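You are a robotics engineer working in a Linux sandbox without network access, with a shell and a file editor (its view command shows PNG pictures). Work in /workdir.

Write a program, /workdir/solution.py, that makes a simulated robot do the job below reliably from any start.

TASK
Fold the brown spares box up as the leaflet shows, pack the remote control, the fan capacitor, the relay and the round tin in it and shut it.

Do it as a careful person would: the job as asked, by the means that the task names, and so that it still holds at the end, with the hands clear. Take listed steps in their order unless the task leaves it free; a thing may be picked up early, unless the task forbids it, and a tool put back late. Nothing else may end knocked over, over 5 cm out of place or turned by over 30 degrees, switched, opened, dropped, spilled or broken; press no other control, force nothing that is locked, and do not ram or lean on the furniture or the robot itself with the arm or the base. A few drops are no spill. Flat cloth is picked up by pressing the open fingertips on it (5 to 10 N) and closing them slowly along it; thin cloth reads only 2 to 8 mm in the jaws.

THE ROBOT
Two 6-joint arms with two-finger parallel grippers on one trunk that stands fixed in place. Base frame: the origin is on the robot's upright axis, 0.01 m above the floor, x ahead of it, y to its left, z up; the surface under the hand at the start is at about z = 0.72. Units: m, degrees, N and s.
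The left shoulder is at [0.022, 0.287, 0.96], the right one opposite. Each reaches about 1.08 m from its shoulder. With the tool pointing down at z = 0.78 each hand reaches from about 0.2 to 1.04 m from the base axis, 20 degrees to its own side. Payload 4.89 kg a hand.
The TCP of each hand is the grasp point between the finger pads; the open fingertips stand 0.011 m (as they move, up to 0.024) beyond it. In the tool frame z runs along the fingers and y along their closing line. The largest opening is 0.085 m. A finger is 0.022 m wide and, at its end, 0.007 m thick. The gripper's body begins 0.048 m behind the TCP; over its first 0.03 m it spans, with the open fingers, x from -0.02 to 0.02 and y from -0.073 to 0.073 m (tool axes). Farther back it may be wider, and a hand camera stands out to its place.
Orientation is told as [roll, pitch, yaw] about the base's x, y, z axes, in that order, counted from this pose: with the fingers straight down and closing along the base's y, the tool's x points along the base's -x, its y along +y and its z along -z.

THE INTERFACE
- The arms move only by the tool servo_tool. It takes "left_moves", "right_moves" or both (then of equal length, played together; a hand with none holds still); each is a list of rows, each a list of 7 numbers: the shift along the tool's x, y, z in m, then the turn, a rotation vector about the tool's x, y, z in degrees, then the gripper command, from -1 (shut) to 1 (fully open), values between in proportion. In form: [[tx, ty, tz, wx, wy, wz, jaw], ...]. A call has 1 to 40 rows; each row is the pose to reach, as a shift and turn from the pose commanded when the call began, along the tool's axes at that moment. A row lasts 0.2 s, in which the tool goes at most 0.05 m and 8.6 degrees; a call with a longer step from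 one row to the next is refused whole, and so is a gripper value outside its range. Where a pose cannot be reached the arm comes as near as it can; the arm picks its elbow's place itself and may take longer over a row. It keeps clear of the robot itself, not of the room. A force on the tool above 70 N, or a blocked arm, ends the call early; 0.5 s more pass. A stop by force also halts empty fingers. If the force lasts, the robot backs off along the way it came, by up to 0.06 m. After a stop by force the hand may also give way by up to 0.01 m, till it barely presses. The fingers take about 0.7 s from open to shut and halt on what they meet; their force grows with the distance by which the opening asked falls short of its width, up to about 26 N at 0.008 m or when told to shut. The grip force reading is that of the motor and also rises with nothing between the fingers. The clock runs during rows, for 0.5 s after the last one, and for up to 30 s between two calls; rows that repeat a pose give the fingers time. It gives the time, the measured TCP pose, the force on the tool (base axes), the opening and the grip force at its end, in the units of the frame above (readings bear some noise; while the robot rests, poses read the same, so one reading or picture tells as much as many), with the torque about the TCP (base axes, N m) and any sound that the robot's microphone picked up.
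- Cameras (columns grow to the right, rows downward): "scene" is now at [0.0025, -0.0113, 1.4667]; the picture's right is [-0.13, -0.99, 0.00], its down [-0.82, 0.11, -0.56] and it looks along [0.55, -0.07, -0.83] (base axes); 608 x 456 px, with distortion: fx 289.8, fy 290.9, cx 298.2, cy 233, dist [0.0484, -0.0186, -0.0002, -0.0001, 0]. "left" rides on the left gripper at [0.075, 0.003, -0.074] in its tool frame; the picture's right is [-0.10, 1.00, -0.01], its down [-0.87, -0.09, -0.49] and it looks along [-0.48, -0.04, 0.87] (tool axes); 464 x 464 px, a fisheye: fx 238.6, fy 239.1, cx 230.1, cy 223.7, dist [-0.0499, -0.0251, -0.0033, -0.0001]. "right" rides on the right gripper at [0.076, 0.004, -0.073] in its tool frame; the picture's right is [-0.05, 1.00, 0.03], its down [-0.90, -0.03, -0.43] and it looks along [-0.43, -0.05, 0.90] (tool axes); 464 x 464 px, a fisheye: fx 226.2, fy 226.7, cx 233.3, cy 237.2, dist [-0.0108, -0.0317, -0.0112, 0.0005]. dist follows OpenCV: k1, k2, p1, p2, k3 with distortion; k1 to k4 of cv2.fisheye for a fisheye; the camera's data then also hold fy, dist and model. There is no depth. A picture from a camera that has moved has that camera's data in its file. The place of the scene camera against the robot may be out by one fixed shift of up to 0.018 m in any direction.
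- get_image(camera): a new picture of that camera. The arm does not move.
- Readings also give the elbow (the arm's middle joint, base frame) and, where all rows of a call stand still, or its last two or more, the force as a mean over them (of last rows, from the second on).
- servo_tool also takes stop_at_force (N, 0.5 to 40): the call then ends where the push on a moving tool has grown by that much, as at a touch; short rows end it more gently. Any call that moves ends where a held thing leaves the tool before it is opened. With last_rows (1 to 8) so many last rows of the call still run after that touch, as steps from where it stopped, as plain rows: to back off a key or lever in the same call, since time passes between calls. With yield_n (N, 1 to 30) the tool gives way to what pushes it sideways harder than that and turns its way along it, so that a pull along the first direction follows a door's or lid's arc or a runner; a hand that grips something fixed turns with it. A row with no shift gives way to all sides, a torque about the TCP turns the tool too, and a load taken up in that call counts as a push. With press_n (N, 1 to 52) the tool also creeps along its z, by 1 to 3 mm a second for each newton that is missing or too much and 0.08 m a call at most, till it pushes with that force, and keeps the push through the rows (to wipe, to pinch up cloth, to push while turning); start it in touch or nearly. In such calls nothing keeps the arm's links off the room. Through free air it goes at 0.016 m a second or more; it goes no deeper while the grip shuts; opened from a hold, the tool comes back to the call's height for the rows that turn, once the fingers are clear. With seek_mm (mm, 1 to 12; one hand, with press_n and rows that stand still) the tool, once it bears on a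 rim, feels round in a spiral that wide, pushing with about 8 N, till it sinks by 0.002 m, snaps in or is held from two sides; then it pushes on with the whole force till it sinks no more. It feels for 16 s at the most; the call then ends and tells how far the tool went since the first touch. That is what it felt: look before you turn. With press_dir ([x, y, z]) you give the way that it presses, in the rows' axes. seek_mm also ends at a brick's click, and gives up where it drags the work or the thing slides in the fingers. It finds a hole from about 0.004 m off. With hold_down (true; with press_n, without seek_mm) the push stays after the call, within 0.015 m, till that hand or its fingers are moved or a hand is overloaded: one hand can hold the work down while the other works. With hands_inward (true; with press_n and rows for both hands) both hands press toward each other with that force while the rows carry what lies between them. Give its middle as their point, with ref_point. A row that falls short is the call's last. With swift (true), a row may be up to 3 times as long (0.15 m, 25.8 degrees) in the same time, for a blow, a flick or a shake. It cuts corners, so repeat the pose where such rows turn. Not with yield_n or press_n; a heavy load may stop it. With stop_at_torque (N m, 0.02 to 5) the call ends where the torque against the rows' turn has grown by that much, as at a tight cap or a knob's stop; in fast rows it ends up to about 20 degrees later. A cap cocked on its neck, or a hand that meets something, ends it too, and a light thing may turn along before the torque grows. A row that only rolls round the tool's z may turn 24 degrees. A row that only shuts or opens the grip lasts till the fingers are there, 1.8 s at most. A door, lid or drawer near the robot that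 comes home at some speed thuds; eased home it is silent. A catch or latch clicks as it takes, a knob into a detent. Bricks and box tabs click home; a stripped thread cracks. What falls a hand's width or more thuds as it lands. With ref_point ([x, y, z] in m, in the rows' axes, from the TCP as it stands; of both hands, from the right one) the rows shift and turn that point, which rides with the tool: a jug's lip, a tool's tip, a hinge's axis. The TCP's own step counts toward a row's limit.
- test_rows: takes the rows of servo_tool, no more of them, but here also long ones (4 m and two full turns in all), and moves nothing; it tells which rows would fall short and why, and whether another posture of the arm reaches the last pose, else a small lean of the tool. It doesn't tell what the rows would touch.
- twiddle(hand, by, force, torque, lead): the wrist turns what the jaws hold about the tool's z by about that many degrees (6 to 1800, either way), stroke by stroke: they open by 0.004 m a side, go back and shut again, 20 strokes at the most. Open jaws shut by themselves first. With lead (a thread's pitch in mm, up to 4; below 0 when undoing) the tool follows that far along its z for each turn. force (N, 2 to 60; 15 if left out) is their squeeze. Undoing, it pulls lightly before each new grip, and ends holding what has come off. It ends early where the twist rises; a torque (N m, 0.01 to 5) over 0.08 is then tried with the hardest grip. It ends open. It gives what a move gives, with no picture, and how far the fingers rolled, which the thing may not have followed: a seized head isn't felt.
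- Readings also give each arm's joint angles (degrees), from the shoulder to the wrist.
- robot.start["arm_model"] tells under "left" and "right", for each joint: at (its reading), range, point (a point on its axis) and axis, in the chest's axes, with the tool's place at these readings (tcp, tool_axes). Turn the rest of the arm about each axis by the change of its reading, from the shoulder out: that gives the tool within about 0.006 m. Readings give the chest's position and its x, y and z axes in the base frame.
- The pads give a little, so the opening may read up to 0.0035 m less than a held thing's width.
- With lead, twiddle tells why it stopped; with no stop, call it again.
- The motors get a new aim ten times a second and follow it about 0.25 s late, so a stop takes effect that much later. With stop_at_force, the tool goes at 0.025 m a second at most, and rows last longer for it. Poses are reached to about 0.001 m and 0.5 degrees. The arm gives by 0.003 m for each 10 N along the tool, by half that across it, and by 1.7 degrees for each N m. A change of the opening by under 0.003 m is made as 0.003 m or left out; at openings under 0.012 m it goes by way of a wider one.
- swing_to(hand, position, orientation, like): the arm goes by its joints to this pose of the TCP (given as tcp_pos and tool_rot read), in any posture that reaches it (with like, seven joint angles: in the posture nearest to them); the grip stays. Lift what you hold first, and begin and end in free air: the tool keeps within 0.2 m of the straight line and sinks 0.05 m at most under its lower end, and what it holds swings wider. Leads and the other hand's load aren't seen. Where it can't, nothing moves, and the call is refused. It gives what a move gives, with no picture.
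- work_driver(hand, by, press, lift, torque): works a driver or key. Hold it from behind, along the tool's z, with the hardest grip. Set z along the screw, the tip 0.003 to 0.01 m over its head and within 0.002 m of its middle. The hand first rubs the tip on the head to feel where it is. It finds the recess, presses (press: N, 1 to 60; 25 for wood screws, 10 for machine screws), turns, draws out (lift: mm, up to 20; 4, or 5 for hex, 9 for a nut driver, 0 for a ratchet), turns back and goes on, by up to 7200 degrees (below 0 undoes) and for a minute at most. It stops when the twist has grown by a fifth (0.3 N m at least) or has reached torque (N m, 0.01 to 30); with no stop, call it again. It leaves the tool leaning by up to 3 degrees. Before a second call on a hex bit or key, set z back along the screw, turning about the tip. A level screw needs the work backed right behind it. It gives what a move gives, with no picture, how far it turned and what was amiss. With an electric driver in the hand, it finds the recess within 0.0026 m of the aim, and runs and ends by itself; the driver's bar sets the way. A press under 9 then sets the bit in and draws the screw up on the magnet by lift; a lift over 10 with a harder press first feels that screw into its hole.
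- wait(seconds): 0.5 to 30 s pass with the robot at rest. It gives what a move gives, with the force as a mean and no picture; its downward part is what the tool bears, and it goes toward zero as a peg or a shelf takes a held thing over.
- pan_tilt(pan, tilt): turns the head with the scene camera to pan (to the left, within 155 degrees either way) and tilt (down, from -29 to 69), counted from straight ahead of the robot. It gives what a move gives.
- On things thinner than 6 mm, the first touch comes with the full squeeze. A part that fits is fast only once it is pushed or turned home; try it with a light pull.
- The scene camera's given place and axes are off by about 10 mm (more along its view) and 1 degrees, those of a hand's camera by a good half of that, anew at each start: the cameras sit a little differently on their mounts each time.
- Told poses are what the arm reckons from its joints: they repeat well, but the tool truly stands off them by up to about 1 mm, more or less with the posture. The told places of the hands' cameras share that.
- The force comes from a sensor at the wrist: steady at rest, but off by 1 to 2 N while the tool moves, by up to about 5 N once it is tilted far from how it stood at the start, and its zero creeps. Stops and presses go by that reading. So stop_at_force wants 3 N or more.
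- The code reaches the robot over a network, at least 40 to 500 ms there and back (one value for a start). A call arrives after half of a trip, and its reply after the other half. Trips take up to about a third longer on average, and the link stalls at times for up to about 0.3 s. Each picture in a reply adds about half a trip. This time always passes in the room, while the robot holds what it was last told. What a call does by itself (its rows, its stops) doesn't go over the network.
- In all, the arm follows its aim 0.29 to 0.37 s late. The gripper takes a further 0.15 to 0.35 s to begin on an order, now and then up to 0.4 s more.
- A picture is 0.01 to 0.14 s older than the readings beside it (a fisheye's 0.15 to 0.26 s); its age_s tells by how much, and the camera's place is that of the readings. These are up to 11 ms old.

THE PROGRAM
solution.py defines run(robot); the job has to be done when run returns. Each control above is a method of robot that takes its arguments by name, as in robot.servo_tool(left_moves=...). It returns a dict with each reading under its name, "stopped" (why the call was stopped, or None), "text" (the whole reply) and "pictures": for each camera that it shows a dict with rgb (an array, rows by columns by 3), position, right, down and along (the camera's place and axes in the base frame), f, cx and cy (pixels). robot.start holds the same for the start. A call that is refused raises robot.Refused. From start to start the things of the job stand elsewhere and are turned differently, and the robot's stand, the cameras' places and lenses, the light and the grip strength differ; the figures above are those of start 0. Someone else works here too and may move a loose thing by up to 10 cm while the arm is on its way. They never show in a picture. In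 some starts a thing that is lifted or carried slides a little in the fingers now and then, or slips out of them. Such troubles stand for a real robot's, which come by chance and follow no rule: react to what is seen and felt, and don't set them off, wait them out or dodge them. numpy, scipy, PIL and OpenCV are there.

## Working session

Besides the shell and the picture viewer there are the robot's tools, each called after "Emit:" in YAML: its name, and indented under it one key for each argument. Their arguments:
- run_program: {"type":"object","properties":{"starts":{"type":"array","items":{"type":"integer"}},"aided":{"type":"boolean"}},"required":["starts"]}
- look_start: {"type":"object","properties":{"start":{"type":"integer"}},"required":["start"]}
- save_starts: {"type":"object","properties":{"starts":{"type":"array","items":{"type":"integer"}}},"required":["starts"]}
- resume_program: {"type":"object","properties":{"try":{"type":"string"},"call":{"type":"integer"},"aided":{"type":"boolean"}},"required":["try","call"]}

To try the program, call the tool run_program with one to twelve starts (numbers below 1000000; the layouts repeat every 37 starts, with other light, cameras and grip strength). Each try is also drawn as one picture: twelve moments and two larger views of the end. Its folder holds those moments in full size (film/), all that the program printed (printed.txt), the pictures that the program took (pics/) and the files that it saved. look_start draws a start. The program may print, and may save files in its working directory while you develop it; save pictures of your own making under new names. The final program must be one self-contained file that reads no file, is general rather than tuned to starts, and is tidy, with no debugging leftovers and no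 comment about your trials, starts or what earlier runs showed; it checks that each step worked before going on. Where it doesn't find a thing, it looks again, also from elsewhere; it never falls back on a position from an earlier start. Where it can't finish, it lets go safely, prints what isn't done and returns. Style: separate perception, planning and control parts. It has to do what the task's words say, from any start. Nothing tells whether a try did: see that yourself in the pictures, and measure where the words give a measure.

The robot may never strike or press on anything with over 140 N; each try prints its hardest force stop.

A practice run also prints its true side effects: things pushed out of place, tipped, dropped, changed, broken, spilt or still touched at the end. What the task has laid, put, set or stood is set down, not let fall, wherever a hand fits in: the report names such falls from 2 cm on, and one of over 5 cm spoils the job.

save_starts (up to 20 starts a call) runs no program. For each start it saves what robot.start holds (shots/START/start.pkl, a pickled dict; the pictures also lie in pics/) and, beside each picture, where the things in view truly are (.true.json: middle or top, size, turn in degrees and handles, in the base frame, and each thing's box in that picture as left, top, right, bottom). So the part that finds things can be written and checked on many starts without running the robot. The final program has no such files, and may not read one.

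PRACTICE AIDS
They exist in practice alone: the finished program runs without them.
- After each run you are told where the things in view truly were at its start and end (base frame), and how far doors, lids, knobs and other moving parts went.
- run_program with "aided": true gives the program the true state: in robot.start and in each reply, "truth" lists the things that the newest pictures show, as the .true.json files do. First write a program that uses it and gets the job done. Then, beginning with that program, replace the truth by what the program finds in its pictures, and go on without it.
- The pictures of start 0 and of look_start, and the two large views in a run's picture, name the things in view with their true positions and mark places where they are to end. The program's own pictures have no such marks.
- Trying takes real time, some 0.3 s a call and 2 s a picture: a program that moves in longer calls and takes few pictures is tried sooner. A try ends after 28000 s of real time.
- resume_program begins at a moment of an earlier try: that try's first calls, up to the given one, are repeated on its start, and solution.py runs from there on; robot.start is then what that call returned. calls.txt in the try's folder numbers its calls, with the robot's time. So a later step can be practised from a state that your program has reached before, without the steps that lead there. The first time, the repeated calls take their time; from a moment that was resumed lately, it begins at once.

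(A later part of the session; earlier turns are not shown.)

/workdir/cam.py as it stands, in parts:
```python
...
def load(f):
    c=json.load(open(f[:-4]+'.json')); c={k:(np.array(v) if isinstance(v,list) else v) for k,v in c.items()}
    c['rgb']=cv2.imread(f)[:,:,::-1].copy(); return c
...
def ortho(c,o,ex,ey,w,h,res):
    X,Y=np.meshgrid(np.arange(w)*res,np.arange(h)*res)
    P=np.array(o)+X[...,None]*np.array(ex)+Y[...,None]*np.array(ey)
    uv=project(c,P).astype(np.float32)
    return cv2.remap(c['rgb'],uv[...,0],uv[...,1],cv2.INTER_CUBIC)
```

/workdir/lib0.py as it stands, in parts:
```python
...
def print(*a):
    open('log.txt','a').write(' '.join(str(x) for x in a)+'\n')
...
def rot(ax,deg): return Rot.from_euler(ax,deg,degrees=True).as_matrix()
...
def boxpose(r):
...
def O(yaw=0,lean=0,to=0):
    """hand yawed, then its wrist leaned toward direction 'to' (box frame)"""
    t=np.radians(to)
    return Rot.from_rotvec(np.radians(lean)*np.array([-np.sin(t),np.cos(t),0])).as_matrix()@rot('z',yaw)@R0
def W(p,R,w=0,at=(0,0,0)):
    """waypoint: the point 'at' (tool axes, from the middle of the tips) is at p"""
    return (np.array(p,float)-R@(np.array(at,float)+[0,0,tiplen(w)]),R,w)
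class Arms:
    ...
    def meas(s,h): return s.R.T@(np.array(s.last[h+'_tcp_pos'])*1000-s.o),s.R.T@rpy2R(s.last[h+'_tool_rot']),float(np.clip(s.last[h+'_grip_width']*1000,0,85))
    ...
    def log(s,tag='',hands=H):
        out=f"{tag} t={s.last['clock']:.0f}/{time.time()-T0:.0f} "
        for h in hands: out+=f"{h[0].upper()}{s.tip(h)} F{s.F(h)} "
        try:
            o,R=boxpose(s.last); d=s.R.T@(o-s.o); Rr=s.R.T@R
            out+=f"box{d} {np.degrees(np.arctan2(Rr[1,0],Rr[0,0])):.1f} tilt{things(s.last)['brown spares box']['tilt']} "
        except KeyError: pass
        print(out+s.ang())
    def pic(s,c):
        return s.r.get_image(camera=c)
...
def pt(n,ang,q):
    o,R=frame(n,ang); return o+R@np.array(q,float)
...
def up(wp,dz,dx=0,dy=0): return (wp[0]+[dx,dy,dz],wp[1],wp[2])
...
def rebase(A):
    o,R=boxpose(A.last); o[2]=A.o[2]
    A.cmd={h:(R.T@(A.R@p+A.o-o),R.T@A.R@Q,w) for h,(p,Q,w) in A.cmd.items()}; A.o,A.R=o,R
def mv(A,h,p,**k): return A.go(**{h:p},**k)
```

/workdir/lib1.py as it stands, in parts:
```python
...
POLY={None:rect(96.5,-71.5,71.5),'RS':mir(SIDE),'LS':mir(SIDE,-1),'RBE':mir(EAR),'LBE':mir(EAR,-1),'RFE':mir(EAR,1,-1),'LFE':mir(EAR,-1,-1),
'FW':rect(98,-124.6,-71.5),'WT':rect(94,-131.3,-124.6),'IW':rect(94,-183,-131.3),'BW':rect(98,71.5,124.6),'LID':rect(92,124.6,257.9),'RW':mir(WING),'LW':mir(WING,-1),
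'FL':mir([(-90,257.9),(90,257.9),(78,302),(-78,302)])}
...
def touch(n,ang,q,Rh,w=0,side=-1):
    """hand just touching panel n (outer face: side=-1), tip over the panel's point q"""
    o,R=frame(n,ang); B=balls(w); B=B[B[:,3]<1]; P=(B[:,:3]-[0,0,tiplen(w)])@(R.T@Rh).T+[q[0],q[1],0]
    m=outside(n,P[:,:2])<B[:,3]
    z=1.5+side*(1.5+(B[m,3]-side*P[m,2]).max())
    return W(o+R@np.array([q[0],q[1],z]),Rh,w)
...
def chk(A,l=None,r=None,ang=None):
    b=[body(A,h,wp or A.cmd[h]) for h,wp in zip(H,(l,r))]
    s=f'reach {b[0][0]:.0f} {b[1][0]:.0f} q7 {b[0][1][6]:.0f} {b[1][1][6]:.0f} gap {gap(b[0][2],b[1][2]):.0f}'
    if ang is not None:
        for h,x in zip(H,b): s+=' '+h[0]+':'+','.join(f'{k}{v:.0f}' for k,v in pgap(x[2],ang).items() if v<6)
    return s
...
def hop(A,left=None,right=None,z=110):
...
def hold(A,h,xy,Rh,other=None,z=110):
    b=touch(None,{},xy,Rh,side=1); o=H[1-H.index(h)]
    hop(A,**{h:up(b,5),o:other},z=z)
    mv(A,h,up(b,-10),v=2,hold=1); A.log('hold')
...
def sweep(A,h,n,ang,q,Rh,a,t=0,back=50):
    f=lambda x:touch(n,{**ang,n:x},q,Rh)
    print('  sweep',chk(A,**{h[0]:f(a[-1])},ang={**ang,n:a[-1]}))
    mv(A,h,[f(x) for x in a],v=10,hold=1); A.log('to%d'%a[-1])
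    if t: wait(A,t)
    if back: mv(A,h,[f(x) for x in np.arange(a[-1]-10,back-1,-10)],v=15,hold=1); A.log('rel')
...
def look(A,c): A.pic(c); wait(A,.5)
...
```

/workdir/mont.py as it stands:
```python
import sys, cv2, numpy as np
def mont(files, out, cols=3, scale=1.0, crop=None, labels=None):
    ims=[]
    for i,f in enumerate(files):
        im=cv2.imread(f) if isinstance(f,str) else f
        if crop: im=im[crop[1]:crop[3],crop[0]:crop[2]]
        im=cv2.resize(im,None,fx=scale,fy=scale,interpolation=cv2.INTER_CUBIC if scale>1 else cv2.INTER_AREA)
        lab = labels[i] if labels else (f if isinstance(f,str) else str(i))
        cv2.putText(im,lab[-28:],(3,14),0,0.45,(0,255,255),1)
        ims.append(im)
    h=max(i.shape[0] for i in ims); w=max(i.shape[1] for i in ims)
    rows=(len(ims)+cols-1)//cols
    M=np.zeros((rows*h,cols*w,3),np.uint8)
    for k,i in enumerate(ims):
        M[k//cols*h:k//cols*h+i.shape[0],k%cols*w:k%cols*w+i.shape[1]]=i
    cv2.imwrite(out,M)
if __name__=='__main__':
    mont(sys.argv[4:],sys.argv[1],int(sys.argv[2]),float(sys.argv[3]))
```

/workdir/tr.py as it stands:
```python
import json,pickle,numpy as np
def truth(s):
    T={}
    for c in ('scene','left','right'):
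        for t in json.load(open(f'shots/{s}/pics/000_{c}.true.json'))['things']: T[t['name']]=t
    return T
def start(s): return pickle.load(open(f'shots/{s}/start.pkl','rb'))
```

View /workdir/v/a.png

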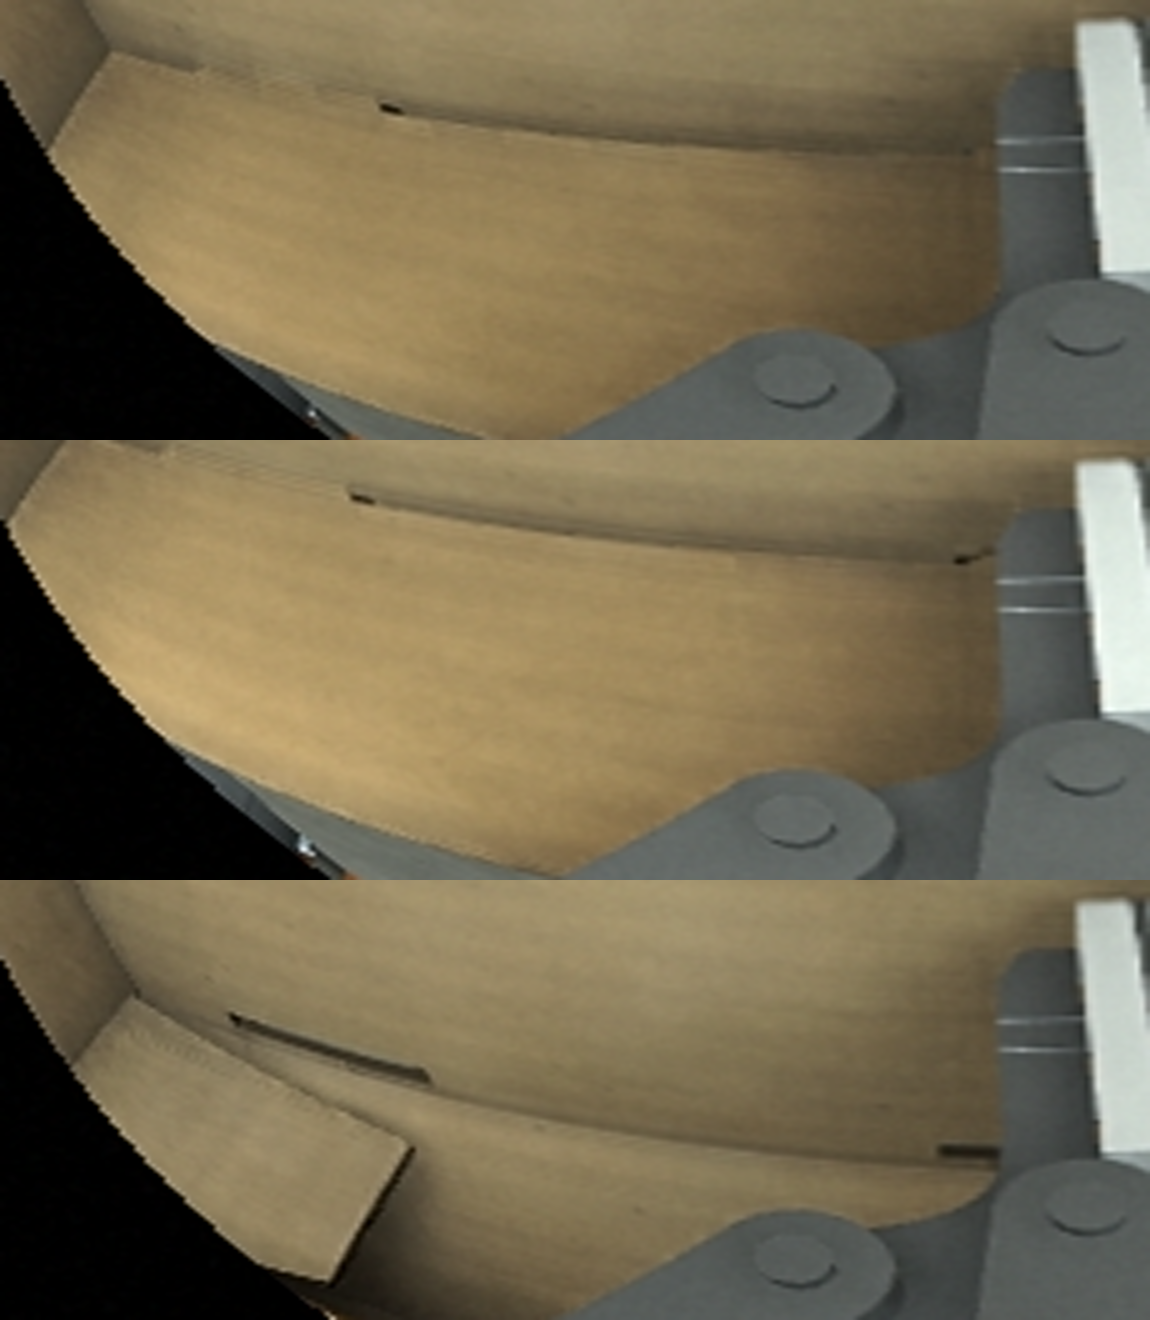

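```bash
cd /workdir && cat lib0.py lib1.py > solution.py && cat >> solution.py <<'EOF'
def run(robot):
    A=Arms(robot); h='right'; lg=lambda t:A.log(t+' w%.1f f%.1f'%(A.meas(h)[2],A.last[h+'_finger_force'])); lg('start')
    p,R,_=W((0,-68.2,14),O(180),9)
    mv(A,h,(p,R,14),v=3,hold=1); lg('loosen')
    for i in range(3):
        mv(A,h,(p,R,0),v=2,hold=1); lg('sq')
        mv(A,h,(p,R,14),v=2,hold=1); lg('loosen')
    mv(A,'left',up(A.cmd['left'],50),v=5); lg('up')
    mv(A,h,(p,R,30),hold=1); lg('open')
    mv(A,h,up(A.cmd[h],90)); lg('out'); A.pic(h)
EOF
```

```text
(no output)
```

Emit:
resume_program:
  try: "031_start6"
  call: 100
  aided: true

```text
start 6: the program ran to its end; ended at 264 s after 11 calls; force stops 0; side effects: none; picture: runs/033_start6/film.png
truly, at the start (base frame, m): brown spares box middle [0.706, 0.164, 0.724], turned -34.0 degrees; remote control middle [0.39, -0.173, 0.736], turned -148.0 degrees; brown spares box inside top [0.707, 0.166, 0.726], turned -34.0 degrees; fan capacitor middle [0.477, -0.215, 0.737], turned -2.0 degrees; relay middle [0.457, -0.154, 0.737], turned -102.0 degrees; round tin middle [0.471, -0.098, 0.736], turned -61.0 degrees; brown spares box left back ear middle [0.658, 0.314, 0.724], turned to 0.0 degrees (shut 90.0, open 0.0); brown spares box left side middle [0.603, 0.233, 0.724], turned to -0.0 degrees (shut 90.0, open 0.0); brown spares box left lid wing middle [0.722, 0.388, 0.724], turned to 0.0 degrees (shut 90.0, open 0.0); brown spares box back wall middle [0.761, 0.246, 0.724], turned to -0.0 degrees (shut 90.0, open 0.0); brown spares box left front ear middle [0.549, 0.152, 0.724], turned to -0.0 degrees (shut 90.0, open 0.0); brown spares box lid middle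 [0.813, 0.323, 0.724], turned to -0.0 degrees (shut 90.0, open 0.0); brown spares box front wall middle [0.651, 0.083, 0.724], turned to -0.0 degrees (shut 90.0, open 0.0); blue picking tray middle [0.433, -0.169, 0.729], turned -174.0 degrees; brown spares box wall top middle [0.634, 0.058, 0.724], turned to -0.0 degrees (shut 90.0, open 0.0); brown spares box lid flap middle [0.862, 0.396, 0.724], turned to 0.0 degrees (shut 90.0, open 0.0)
truly, at the end (base frame, m): brown spares box middle [0.714, 0.165, 0.724], turned -35.0 degrees; remote control middle [0.39, -0.173, 0.736], turned -148.0 degrees; brown spares box inside top [0.715, 0.167, 0.726], turned -35.0 degrees; fan capacitor middle [0.477, -0.215, 0.737], turned -2.0 degrees; relay middle [0.457, -0.154, 0.737], turned -102.0 degrees; round tin middle [0.471, -0.098, 0.736], turned -61.0 degrees; brown spares box wall top middle [0.675, 0.109, 0.777], turned to 89.5 degrees (shut 90.0, open 0.0); brown spares box left front ear middle [0.619, 0.148, 0.751], turned to 89.6 degrees (shut 90.0, open 0.0); brown spares box inner wall middle [0.677, 0.112, 0.751], turned to 89.8 degrees (shut 90.0, open 0.0); brown spares box front wall middle [0.673, 0.106, 0.751], turned to 89.5 degrees (shut 90.0, open 0.0); brown spares box left side middle [0.634, 0.221, 0.751], turned to 89.2 degrees (shut 90.0, open 0.0); brown spares box right side middle [0.793, 0.11, 0.751], turned to 89.2 degrees (shut 90.0, open 0.0); brown spares box left back ear middle [0.689, 0.301, 0.751], turned to -0.8 degrees (shut 90.0, open 0.0); brown spares box back wall middle [0.77, 0.246, 0.724], turned to -0.1 degrees (shut 90.0, open 0.0); brown spares box right back ear middle [0.849, 0.19, 0.751], turned to -0.9 degrees (shut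 90.0, open 0.0); brown spares box left lid wing middle [0.732, 0.389, 0.724], turned to 0.0 degrees (shut 90.0, open 0.0)
truly, parts that move: brown spares box left back ear turns from 90 (shut) to 0 (open) degrees: 0 at the start, -0.8 to 0 on the way, -0.8 at the end; brown spares box left side turns from 90 (shut) to 0 (open) degrees: -0 at the start, -0 to 89.2 on the way, 89.2 at the end; brown spares box left lid wing turns from 90 (shut) to 0 (open) degrees: 0 at the start, 0 to 0 on the way, 0 at the end; brown spares box back wall turns from 90 (shut) to 0 (open) degrees: -0 at the start, -0.1 to -0 on the way, -0.1 at the end; brown spares box left front ear turns from 90 (shut) to 0 (open) degrees: -0 at the start, -0 to 89.7 on the way, 89.6 at the end; brown spares box lid turns from 90 (shut) to 0 (open) degrees: -0 at the start, -0 to -0 on the way, -0 at the end; brown spares box front wall turns from 90 (shut) to 0 (open) degrees: -0 at the start, -0 to 90.1 on the way, 89.5 at the end; brown spares box wall top turns from 90 (shut) to 0 (open) degrees: -0 at the start, -0 to 90.1 on the way, 89.5 at the end
```

```bash
cd /workdir && ./L 1 250
```

```text
runs/033_start6
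start w10.8 f3.0 t=246/2 L[-63.4 -64.6  58.7] F[-4.3 -3.1 38.2] R[ -0.6 -68.1  21.5] F[-0.3  1.9 -0.2] box[0. 0. 0.] 0.0 tilt0 LS=88.3 RS=88.3 LFE=89.6 RFE=89.6 FW=89.8 WT=69.8 IW=107.8 LBE=-0.8 RBE=-0.9
loosen w13.7 f0.2 t=249/5 L[-63.3 -64.5  58.7] F[-3.9 -3.1 37.6] R[  1.  -68.5  13.4] F[ 0.3 -0.2  0.4] box[0. 0. 0.] 0.0 tilt0 LS=88.3 RS=88.3 LFE=89.6 RFE=89.6 FW=89.8 WT=70.2 IW=107.4 LBE=-0.8 RBE=-0.9
sq w9.2 f37.5 t=251/8 L[-63.3 -64.1  58.6] F[-3.5 -0.  37.5] R[  0.2 -68.2  12.8] F[-1.1  0.1  0.4] box[-0.3  0.5  0. ] 0.1 tilt0 LS=88.4 RS=88.4 LFE=89.7 RFE=89.7 FW=90.1 WT=71.3 IW=108.9 LBE=-0.8 RBE=-0.9
   !! ['heard: click, click']
loosen w14.0 f0.0 t=252/10 L[-63.4 -63.7  56.7] F[-3.3  0.6 32.4] R[  0.8 -68.2  13.2] F[0.2 0.5 0.1] box[-0.3  0.5  0. ] 0.1 tilt0 LS=89.1 RS=89.1 LFE=89.6 RFE=89.6 FW=89.6 WT=87.4 IW=92.2 LBE=-0.8 RBE=-0.9
sq w9.5 f38.3 t=254/13 L[-63.3 -63.6  56.6] F[-3.1  0.6 31.9] R[  0.6 -68.4  13.8] F[-1.5 -1.   1.4] box[-0.3  0.5  0. ] 0.1 tilt0 LS=89.1 RS=89.1 LFE=89.6 RFE=89.6 FW=89.7 WT=88.3 IW=92.2 LBE=-0.8 RBE=-0.9
loosen w14.0 f0.0 t=255/15 L[-63.2 -63.5  56.4] F[-3.3  0.9 31.8] R[  1.1 -68.1  13.2] F[ 0.3 -0.2  0.4] box[-0.3  0.5  0. ] 0.1 tilt0 LS=89.2 RS=89.2 LFE=89.6 RFE=89.6 FW=89.7 WT=89.6 IW=90.9 LBE=-0.8 RBE=-0.9
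sq w9.2 f37.4 t=257/17 L[-63.2 -63.7  56.4] F[-3.5  0.8 32.2] R[  0.6 -68.4  13.9] F[ 1.5 -0.3 -0.1] box[-0.3  0.5  0. ] 0.1 tilt0 LS=89.2 RS=89.2 LFE=89.6 RFE=89.6 FW=89.7 WT=90.0 IW=90.5 LBE=-0.8 RBE=-0.9
loosen w14.0 f0.0 t=258/20 L[-63.2 -63.7  56.4] F[-3.1  0.5 32.2] R[  1.4 -68.1  13.1] F[ 0.7  0.1 -0.3] box[-0.2  0.3  0. ] 0.2 tilt0 LS=89.2 RS=89.2 LFE=89.6 RFE=89.6 FW=89.6 WT=90.1 IW=90.4 LBE=-0.8 RBE=-0.9
up w14.0 f0.1 t=261/23 L[-63.2 -64.9  92.9] F[-0.5 -1.5  0.5] R[  1.5 -67.8  12.7] F[ 1.  -0.3 -0.1] box[-0.3 -0.2  0. ] 0.3 tilt0 LS=89.2 RS=89.2 LFE=89.6 RFE=89.6 FW=89.5 WT=89.5 IW=89.8 LBE=-0.8 RBE=-0.9
open w30.4 f0.1 t=263/24 L[-63.2 -64.9  92.7] F[-0.9 -1.2  0.3] R[  1.6 -67.8  13.5] F[ 1.2 -0.1 -0.3] box[-0.3 -0.2  0. ] 0.3 tilt0 LS=89.2 RS=89.2 LFE=89.6 RFE=89.6 FW=89.5 WT=89.5 IW=89.8 LBE=-0.8 RBE=-0.9
out w30.1 f0.1 t=264/25 L[-63.2 -64.9  92.7] F[-0.4 -1.5  0.4] R[  1.1 -67.8 104.4] F[0.7 0.7 0.1] box[-0.3 -0.2  0. ] 0.3 tilt0 LS=89.2 RS=89.2 LFE=89.6 RFE=89.6 FW=89.5 WT=89.5 IW=89.8 LBE=-0.8 RBE=-0.9
```

```bash
cd /workdir; tail -3 runs/033_start6/calls.txt; cat ov.py; python3 ov.py; ls -t v | head
```

```text
109 262.6 s servo_tool
110 263.9 s servo_tool
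111 264.0 s get_image
import numpy as np,cv2
from cam import *; from tr import *
import lib0
ims=[]
for s in range(37):
    T=truth(s); o,R=lib0.boxpose({'truth':list(T.values())})
    c=load(f'shots/{s}/pics/000_scene.png'); res=0.005
    im=ortho(c,[1.3,1.0,o[2]/1000],[0,-1,0],[-1,0,0],330,240,res)[:,:,::-1].copy()
    f=lambda p:(int((1000-p[1])/5),int((1300-p[0])/5))
    P=np.array([[-150,-127],[-98,-127],[-94,-185],[94,-185],[98,-127],[150,-127],[150,127],[139,229],[80,302],[-80,302],[-139,229],[-150,127]])
    cv2.polylines(im,[np.array([f(o[:2]+R[:2,:2]@p) for p in P])],True,(0,255,0))
    for b,col in (((60,420),(0,0,255)),((60,-420),(255,255,0))): cv2.circle(im,f(b),920//5,col)
    cv2.putText(im,str(s),(5,20),0,0.7,(0,255,255),2); ims.append(im)
    out=f'{s:2d} o={o.round()} '
    for b in ((60,420),(60,-420)):
        q=R[:2,:2].T@(np.array(b)-o[:2]); out+=f' {q.round()} d={np.hypot(*q):.0f} a={np.degrees(np.arctan2(q[1],q[0]))%360:.0f} |'
    print(out)
ims+= [ims[0]*0]*(42-37)
cv2.imwrite('v/m.png',np.vstack([np.hstack(ims[i:i+6]) for i in range(0,42,6)]))
 0 o=[591.  76. 720.]  [-625. -100.] d=633 a=189 | [ -62. -724.] d=726 a=265 |
 1 o=[484. 466. 730.]  [-422.  -62.] d=427 a=188 | [-391. -901.] d=982 a=247 |
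 2 o=[725. 167. 729.]  [-704. -105.] d=712 a=188 | [-293. -837.] d=887 a=251 |
 3 o=[702.  52. 728.]  [-677. -297.] d=739 a=204 | [  -2. -797.] d=797 a=270 |
 4 o=[845. 256. 730.]  [-790.  137.] d=802 a=170 | [-760. -703.] d=1035 a=223 |
 5 o=[746. 113. 721.]  [-688. -303.] d=751 a=204 | [ -65. -866.] d=869 a=266 |
 6 o=[706. 164. 723.]  [-679. -148.] d=695 a=192 | [-210. -845.] d=871 a=256 |
 7 o=[446. 588. 734.]  [-381. -179.] d=421 a=205 | [ -356. -1019.] d=1079 a=251 |
 8 o=[759.  44. 735.]  [-735. -300.] d=794 a=202 | [ -87. -835.] d=839 a=264 |
 9 o=[771. 213. 727.]  [-705. -226.] d=741 a=198 | [-235. -922.] d=952 a=256 |
10 o=[705.  37. 728.]  [-722. -204.] d=750 a=196 | [-113. -783.] d=791 a=262 |
11 o=[444. 523. 734.]  [-398.    2.] d=398 a=180 | [-619. -809.] d=1018 a=233 |
12 o=[796.  81. 723.]  [-810.   37.] d=811 a=177 | [-493. -741.] d=890 a=236 |
13 o=[783. 168. 731.]  [-683. -346.] d=765 a=207 | [ -78. -929.] d=932 a=265 |
14 o=[807. 118. 732.]  [-762. -263.] d=806 a=199 | [-210. -896.] d=921 a=257 |
15 o=[754. 177. 738.]  [-643. -355.] d=735 a=209 | [ -17. -915.] d=915 a=269 |
16 o=[762.  37. 736.]  [-706. -376.] d=799 a=208 | [  -4. -838.] d=838 a=270 |
17 o=[745.  88. 733.]  [-761.   -2.] d=761 a=180 | [-393. -757.] d=853 a=243 |
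18 o=[372. 468. 732.]  [-279. -147.] d=315 a=208 | [  -6. -941.] d=941 a=270 |
19 o=[644. 209. 733.]  [-525.  331.] d=620 a=148 | [-705. -490.] d=858 a=215 |
20 o=[512. 456. 735.]  [-441. -106.] d=453 a=193 | [-310. -935.] d=986 a=252 |
21 o=[670. 173. 735.]  [-609. -249.] d=658 a=202 | [ -22. -850.] d=851 a=269 |
22 o=[463. 501. 736.]  [-347. -219.] d=411 a=212 | [  -47. -1004.] d=1005 a=267 |
23 o=[733.  51. 724.]  [-754. -144.] d=768 a=191 | [-220. -792.] d=822 a=254 |
24 o=[756. 200. 737.]  [-631. -367.] d=730 a=210 | [ -10. -932.] d=932 a=269 |
25 o=[766.  51. 724.]  [-789. -107.] d=797 a=188 | [-304. -792.] d=849 a=249 |
26 o=[527. 258. 732.]  [-485.   96.] d=494 a=169 | [-370. -736.] d=823 a=243 |
27 o=[642.  61. 729.]  [-669.  142.] d=684 a=168 | [-386. -649.] d=755 a=239 |
28 o=[765. 179. 733.]  [-672. -322.] d=745 a=206 | [ -83. -921.] d=925 a=265 |
29 o=[753. -35. 736.]  [-809. -183.] d=829 a=193 | [-205. -766.] d=793 a=255 |
30 o=[758. 235. 730.]  [-676. -253.] d=722 a=200 | [-190. -938.] d=957 a=259 |
31 o=[682. -24. 732.]  [-763.  -28.] d=764 a=182 | [-250. -693.] d=737 a=250 |
32 o=[705.  40. 728.]  [-679.  315.] d=749 a=155 | [-597. -521.] d=792 a=221 |
33 o=[507. 468. 739.]  [-448.  -44.] d=450 a=186 | [-456. -884.] d=994 a=243 |
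34 o=[680. -73. 722.]  [-772.  176.] d=792 a=167 | [-409. -581.] d=711 a=235 |
35 o=[694. 153. 724.]  [-688.    3.] d=688 a=180 | [-364. -773.] d=854 a=245 |
36 o=[785. 169. 720.]  [-755.  134.] d=767 a=170 | [-623. -696.] d=934 a=228 |
m.png
a.png
b.png
```

View /workdir/v/m.png

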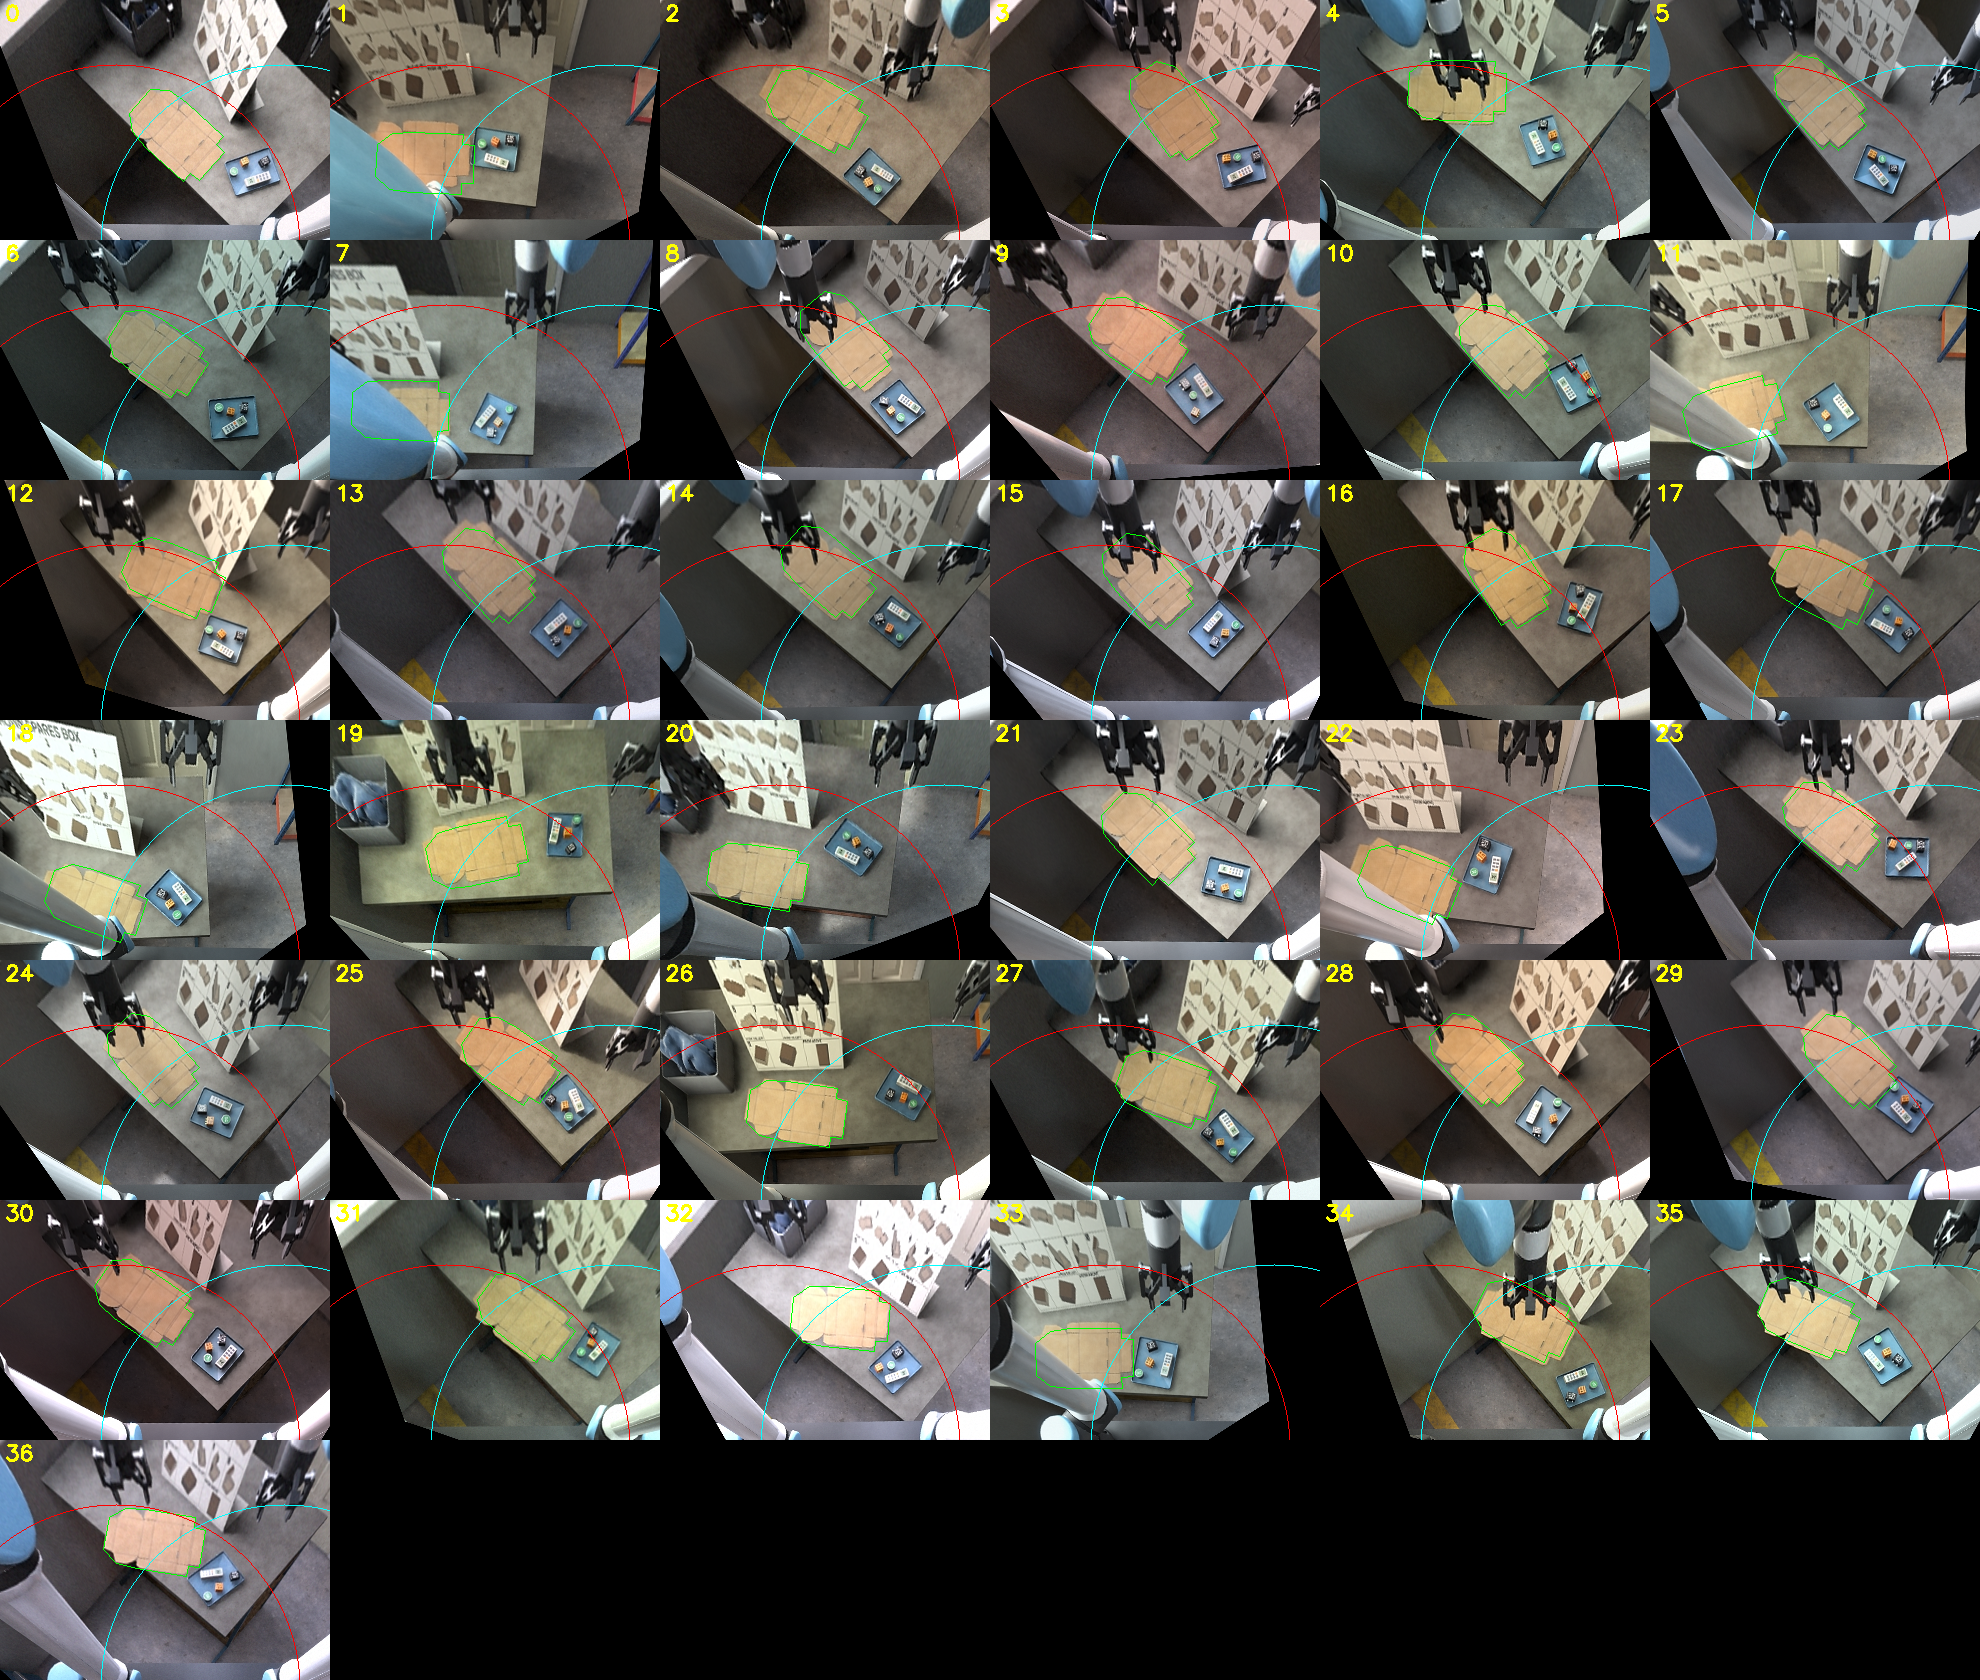

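```bash
cd /workdir && cat lib0.py lib1.py > solution.py && cat >> solution.py <<'EOF'
def run(robot):
    A=Arms(robot); h='right'; A.log('start')
    hop(A,left=W((-150,150,120),O(-90,10,180)))
    p,R,_=W((0,-68.2,16),O(180),9)
    mv(A,h,(p,R,0),v=2,hold=1)
    L=[(rot('z',a)@p,rot('z',a)@R,0) for a in range(5,46,5)]; print(chk(A,r=L[-1]))
    mv(A,h,L,hold=1); A.log('turned')
    mv(A,h,L[-1][:2]+(25,)); mv(A,h,up(A.cmd[h],80)); look(A,h); rebase(A)
    hold(A,h,(0,5),O(-100,35,-100)); rebase(A); h='left'
    for n,sx in (('RBE',1),('LBE',-1)):
        Rh=O(-90,15,100); ang={'LS':89.2,'RS':89.2}; q=(sx*126,110)
        hop(A,left=touch(n,{**ang,n:-15},q,Rh))
        sweep(A,h,n,ang,q,Rh,range(0,91,10),0,0)
        sweep(A,h,n,ang,q,Rh,range(95,156,10),4,65)
    Rh=O(-15,2,0); d=rot('z',-15)@[1,0,0]; 
    g=lambda e,a,dz=0:W(pt('BW',{'BW':a},np.array([-84,280,1.5])+d*e)+[0,0,dz-3],Rh,at=(-11,0,0))
    hop(A,left=g(-8,0,60)); look(A,h); rebase(A)
    mv(A,h,g(-8,0,6)); mv(A,h,[g(-3,0),g(2.5,0)],v=1.5,hold=1); A.log('edge')
    mv(A,h,[g(2.5,a,-a/2) for a in range(1,11)],hold=1); A.log('a10')
    mv(A,h,[g(2.5,a,-5) for a in range(12,25,2)],hold=1); A.log('a24')
    mv(A,h,[g(2.5,a,-5) for a in range(26,45,2)],hold=1); A.log('a44'); A.pic(h)
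    mv(A,h,g(-20,44)); A.log('rel'); A.pic(h)
EOF
```

```text
(no output)
```

Emit:
resume_program:
  try: "033_start6"
  call: 109
  aided: true

```text
start 6: the program ran to its end; ended at 340 s after 30 calls; force stops 0; side effects: spares box is still touched; picture: runs/034_start6/film.png
truly, at the start (base frame, m): brown spares box middle [0.706, 0.164, 0.724], turned -34.0 degrees; remote control middle [0.39, -0.173, 0.736], turned -148.0 degrees; brown spares box inside top [0.707, 0.166, 0.726], turned -34.0 degrees; fan capacitor middle [0.477, -0.215, 0.737], turned -2.0 degrees; relay middle [0.457, -0.154, 0.737], turned -102.0 degrees; round tin middle [0.471, -0.098, 0.736], turned -61.0 degrees; brown spares box left back ear middle [0.658, 0.314, 0.724], turned to 0.0 degrees (shut 90.0, open 0.0); brown spares box left side middle [0.603, 0.233, 0.724], turned to -0.0 degrees (shut 90.0, open 0.0); brown spares box left lid wing middle [0.722, 0.388, 0.724], turned to 0.0 degrees (shut 90.0, open 0.0); brown spares box back wall middle [0.761, 0.246, 0.724], turned to -0.0 degrees (shut 90.0, open 0.0); brown spares box left front ear middle [0.549, 0.152, 0.724], turned to -0.0 degrees (shut 90.0, open 0.0); brown spares box lid middle [0.813, 0.323, 0.724], turned to -0.0 degrees (shut 90.0, open 0.0); brown spares box front wall middle [0.651, 0.083, 0.724], turned to -0.0 degrees (shut 90.0, open 0.0); blue picking tray middle [0.433, -0.169, 0.729], turned -174.0 degrees; brown spares box wall top middle [0.634, 0.058, 0.724], turned to -0.0 degrees (shut 90.0, open 0.0); brown spares box lid flap middle [0.862, 0.396, 0.724], turned to 0.0 degrees (shut 90.0, open 0.0)
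truly, at the end (base frame, m): brown spares box middle [0.713, 0.165, 0.724], turned 10.0 degrees; remote control middle [0.39, -0.173, 0.736], turned -148.0 degrees; brown spares box inside top [0.713, 0.167, 0.726], turned 10.0 degrees; fan capacitor middle [0.477, -0.215, 0.737], turned -2.0 degrees; relay middle [0.457, -0.154, 0.737], turned -102.0 degrees; round tin middle [0.471, -0.098, 0.736], turned -61.0 degrees; brown spares box inner wall middle [0.724, 0.102, 0.751], turned to 91.5 degrees (shut 90.0, open 0.0); brown spares box front wall middle [0.726, 0.095, 0.751], turned to 89.5 degrees (shut 90.0, open 0.0); brown spares box wall top middle [0.725, 0.098, 0.777], turned to 87.7 degrees (shut 90.0, open 0.0); brown spares box left side middle [0.618, 0.148, 0.751], turned to 89.2 degrees (shut 90.0, open 0.0); brown spares box left back ear middle [0.634, 0.219, 0.751], turned to 92.5 degrees (shut 90.0, open 0.0); brown spares box right side middle [0.808, 0.183, 0.751], turned to 89.2 degrees (shut 90.0, open 0.0); brown spares box right back ear middle [0.768, 0.243, 0.751], turned to 92.8 degrees (shut 90.0, open 0.0); brown spares box back wall middle [0.695, 0.262, 0.724], turned to 0.0 degrees (shut 90.0, open 0.0); brown spares box left lid wing middle [0.568, 0.337, 0.724], turned to 0.0 degrees (shut 90.0, open 0.0); brown spares box lid middle [0.679, 0.354, 0.724], turned to -0.0 degrees (shut 90.0, open 0.0)
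truly, parts that move: brown spares box left back ear turns from 90 (shut) to 0 (open) degrees: 0 at the start, -0.8 to 159.3 on the way, 92.5 at the end; brown spares box left side turns from 90 (shut) to 0 (open) degrees: -0 at the start, -0 to 89.2 on the way, 89.2 at the end; brown spares box left lid wing turns from 90 (shut) to 0 (open) degrees: 0 at the start, 0 to 0 on the way, 0 at the end; brown spares box back wall turns from 90 (shut) to 0 (open) degrees: -0 at the start, -0.1 to -0 on the way, 0 at the end; brown spares box left front ear turns from 90 (shut) to 0 (open) degrees: -0 at the start, -0 to 89.7 on the way, 89.6 at the end; brown spares box lid turns from 90 (shut) to 0 (open) degrees: -0 at the start, -0 to 0.4 on the way, -0 at the end; brown spares box front wall turns from 90 (shut) to 0 (open) degrees: -0 at the start, -0 to 90.1 on the way, 89.5 at the end; brown spares box wall top turns from 90 (shut) to 0 (open) degrees: -0 at the start, -0 to 90.1 on the way, 87.7 at the end
```

```bash
cd /workdir && ./L 1 250; cat > P <<'EOF'
#!/bin/bash
d=$(ls -d runs/* | sort -V | tail -1); python3 mont.py v/a.png ${1:-4} ${2:-0.8} $d/pics/*.png
EOF
chmod +x P; ./P
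```

```text
runs/034_start6
start t=263/27 L[-63.2 -64.4  92.8] F[-0.9 -1.2  0.3] R[  1.5 -67.7  13.6] F[ 1.2 -0.1 -0.3] box[0. 0. 0.] -0.0 tilt0 LS=89.2 RS=89.2 LFE=89.6 RFE=89.6 FW=89.5 WT=89.5 IW=89.8 LBE=-0.8 RBE=-0.9
  hop gap 24 reach 335 114 q7 -136 -114 gap 192 l: r:
reach 335 83 q7 -136 -162 gap 203
turned t=271/39 L[-149.7  150.1  120.3] F[-0.3 -1.   0.1] R[ 47.5 -49.1  16.3] F[ 0.5 -0.2 -0.5] box[-1.4 -0.5  1. ] 44.6 tilt0 LS=89.2 RS=89.2 LFE=89.6 RFE=89.6 FW=89.5 WT=89.2 IW=91.3 LID=0.4
  hop gap 141 reach 335 139 q7 -136 118 gap 153 l: r:None5
hold t=286/57 L[  1.7 211.8 120. ] F[-0.3 -0.2  0.1] R[-1.   5.2  8.3] F[-3.6 -1.5 16.5] box[0.  0.1 0. ] -0.0 tilt0 LS=89.2 RS=89.2 LFE=89.6 FW=89.5 WT=87.7 IW=91.5 LBE=-0.8 RBE=-0.8
  hop gap 95 reach 198 138 q7 -85 118 gap 95 l: r:None-1,FW5,WT4,IW4
  sweep reach 253 138 q7 -82 118 gap 49 l:RBE0 r:None-1
to90 t=294/71 L[54.5 79.9 30.4] F[-1.1  1.   0.6] R[-0.9  5.2  8.3] F[-3.1 -1.5 16.8] box[0. 0. 0.] 0.0 tilt0 LS=89.2 RS=89.2 LFE=89.6 FW=89.5 WT=87.7 IW=91.5 RBE=90.1 RW=0.2
  sweep reach 224 138 q7 -78 118 gap 16 l:RBE-0 r:None-1
to155 t=297/78 L[69.1 35.1 30.4] F[-1.9  0.4 -0.3] R[-0.8  5.1  8.3] F[-3.1 -1.5 16.6] box[ 0.2 -0.   0. ] -0.1 tilt0 LS=89.2 RS=89.2 LFE=89.6 FW=89.5 WT=87.7 IW=91.5 LBE=-0.8 RBE=158.6 RW=0.2
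rel t=304/90 L[65.3 98.7 31.2] F[-0.7 -0.7  0.7] R[-0.7  5.1  8.3] F[-2.7 -1.1 16.5] box[ 0.4 -0.1  0. ] -0.1 tilt0 LS=89.2 RS=89.2 LFE=89.6 FW=89.5 WT=87.7 IW=91.5 RBE=92.8 RW=0.2
  hop gap 58 reach 429 138 q7 -82 118 gap 97 l: r:None-1,FW5,WT4,IW4
  sweep reach 358 138 q7 -80 118 gap 52 l:LBE0 r:None-1
to90 t=312/104 L[-55.3  80.3  31.1] F[-1.3  0.6  0.5] R[-0.6  5.2  8.3] F[-2.6 -1.4 16.4] box[ 0.8 -0.1  0. ] -0.1 tilt0 LS=89.2 RS=89.2 LFE=89.6 FW=89.5 WT=87.7 IW=91.5 LBE=90.2 RBE=92.8
  sweep reach 351 138 q7 -75 118 gap 14 l:LBE-0 r:None-1
to155 t=314/109 L[-68.4  35.5  31. ] F[-0.3  0.4  0. ] R[-0.6  5.2  8.3] F[-2.6 -1.2 16.3] box[ 0.8 -0.1  0. ] -0.1 tilt0 LS=89.2 RS=89.2 LFE=89.6 FW=89.5 WT=87.7 IW=91.5 LBE=159.3 RBE=92.8
rel t=321/121 L[-64.9  97.9  31. ] F[-0.1 -0.4  0.5] R[-0.5  5.2  8.3] F[-1.9 -1.7 16.5] box[ 0.8 -0.1  0. ] -0.1 tilt0 LS=89.2 RS=89.2 LFE=89.6 FW=89.5 WT=87.7 IW=91.5 LBE=92.5 RBE=92.8
  hop gap 70 reach 415 138 q7 -21 118 gap 211 l: r:None-1,FW5,WT4,IW4
edge t=330/137 L[-92.3 282.4  -1.3] F[-0.7  0.5 -0.4] R[-1.1  5.5  8.2] F[-1.7 -0.9 16.1] box[0. 0. 0.] 0.0 tilt0 LS=89.2 RS=89.2 FW=89.5 WT=87.7 IW=91.5 LBE=92.5 RBE=92.8
a10 t=333/142 L[-92.5 279.2  29.3] F[-0.4  0.5 -0.4] R[-1.1  5.6  8.2] F[-1.6 -1.1 16. ] box[0. 0. 0.] 0.0 tilt0 LS=89.2 RS=89.2 FW=89.5 WT=87.7 IW=91.5 LBE=92.5 RBE=92.8
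a24 t=336/146 L[-92.1 264.1  78.5] F[ 0.3  0.3 -0.4] R[-1.   5.6  8.2] F[-1.6 -1.1 16.1] box[0. 0. 0.] 0.0 tilt0 LS=89.2 RS=89.2 FW=89.5 WT=87.7 IW=91.5 LBE=92.5 RBE=92.8
a44 t=339/150 L[-91.6 224.1 138. ] F[-0.6  0.4 -0.2] R[-1.   5.6  8.2] F[-1.3 -0.8 16.4] box[0. 0. 0.] 0.0 tilt0 LS=89.2 RS=89.2 FW=89.5 WT=87.7 IW=91.5 LBE=92.5 RBE=92.8
rel t=340/153 L[-114.   228.2  146.9] F[ 0.1 -0.  -0.2] R[-1.   5.6  8.2] F[-1.5 -1.3 16.4] box[0. 0. 0.] 0.0 tilt0 LS=89.2 RS=89.2 FW=89.5 WT=87.7 IW=91.5 LBE=92.5 RBE=92.8
```

View /workdir/v/a.png

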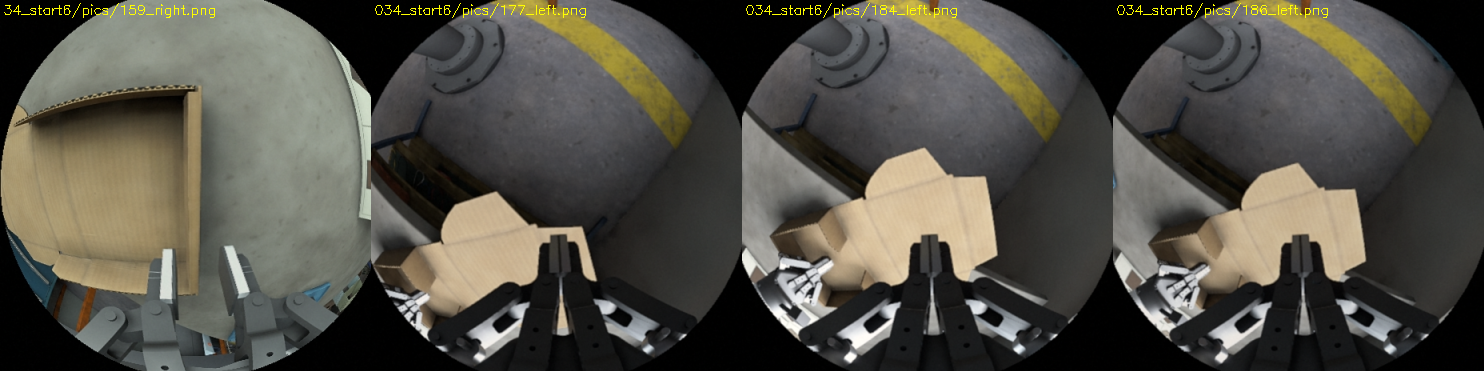

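```bash
cd /workdir && cat > t2.py <<'EOF'
from cam import *; import lib0
exec(open('lib0.py').read()+open('lib1.py').read()); del print
o=np.array([0.7133,0.1655,0.7255]); R=rot('z',10.0); out=[]
for n in ('177','184'):
    c=load(f'runs/034_start6/pics/{n}_left.png'); res=0.0004
    im=ortho(c,o+R@[-.16,.32,0],R[:,0],-R[:,1],800,700,res)[:,:,::-1].copy()
    for k,P in POLY.items():
        cv2.polylines(im,[np.c_[(P[:,0]+160)/.4,(320-P[:,1])/.4].astype(np.int32)],True,(0,255,0))
    out.append(im)
cv2.imwrite('v/a.png',np.hstack(out))
import tr
acc={}
for s in range(37):
    T=tr.truth(s); o,R=boxpose({'truth':list(T.values())})
    for k,t in T.items():
        if 'pivot' in t:
            for key in ('pivot','centre','handles'):
                if key in t: acc.setdefault((k[17:],key),[]).append(R.T@(np.array(t[key]).reshape(-1,3)[0]*1000-o))
for k in sorted(acc): print(k,np.mean(acc[k],0).round(1),len(acc[k]))
EOF
python3 t2.py
```

```text
('back wall', 'centre') [ 0.  98.2  1.4] 36
('back wall', 'pivot') [-0.  71.6  1.4] 36
('front wall', 'centre') [ -0.1 -98.3   1.4] 34
('front wall', 'pivot') [ -0.1 -71.5   1.4] 34
('inner wall', 'centre') [   0.  -157.6    1.4] 31
('inner wall', 'handles') [   0.1 -175.8    1.4] 31
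('inner wall', 'pivot') [   0.1 -131.3    1.4] 31
('left back ear', 'centre') [-123.    97.6    1.4] 35
('left back ear', 'handles') [-112.4  120.2    1.4] 35
('left back ear', 'pivot') [-123.7   68.     1.4] 35
('left front ear', 'centre') [-123.   -97.6    1.4] 31
('left front ear', 'handles') [-112.6 -120.2    1.4] 31
('left front ear', 'pivot') [-123.7  -68.2    1.4] 31
('left lid wing', 'centre') [-112.   194.4    1.4] 23
('left lid wing', 'handles') [-129.   207.1    1.4] 23
('left lid wing', 'pivot') [-92.1 191.3   1.4] 23
('left side', 'centre') [-123.1   -0.1    1.4] 34
('left side', 'pivot') [-96.5  -0.    1.4] 34
('lid', 'centre') [ -0.  191.2   1.4] 19
('lid', 'pivot') [ -0.1 124.6   1.4] 19
('lid flap', 'centre') [ -0.  279.5   1.2] 4
('lid flap', 'handles') [  0.2 294.3   1.2] 4
('lid flap', 'pivot') [ -0.  257.8   1.2] 4
('right back ear', 'centre') [122.8  97.4   1.3] 8
('right back ear', 'handles') [118.8 120.1   1.3] 8
('right back ear', 'pivot') [123.9  68.1   1.3] 8
('right front ear', 'centre') [123.  -97.5   1.4] 19
('right front ear', 'handles') [ 118.6 -120.4    1.4] 19
('right front ear', 'pivot') [123.8 -68.3   1.4] 19
('right lid wing', 'centre') [112.  194.3   1.3] 5
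('right lid wing', 'handles') [129.  207.    1.3] 5
('right lid wing', 'pivot') [ 91.8 191.3   1.3] 5
('right side', 'centre') [123.1   0.    1.3] 14
('right side', 'pivot') [96.5 -0.   1.3] 14
('wall top', 'centre') [  -0.  -128.2    1.4] 34
('wall top', 'pivot') [   0.  -124.6    1.4] 34
```

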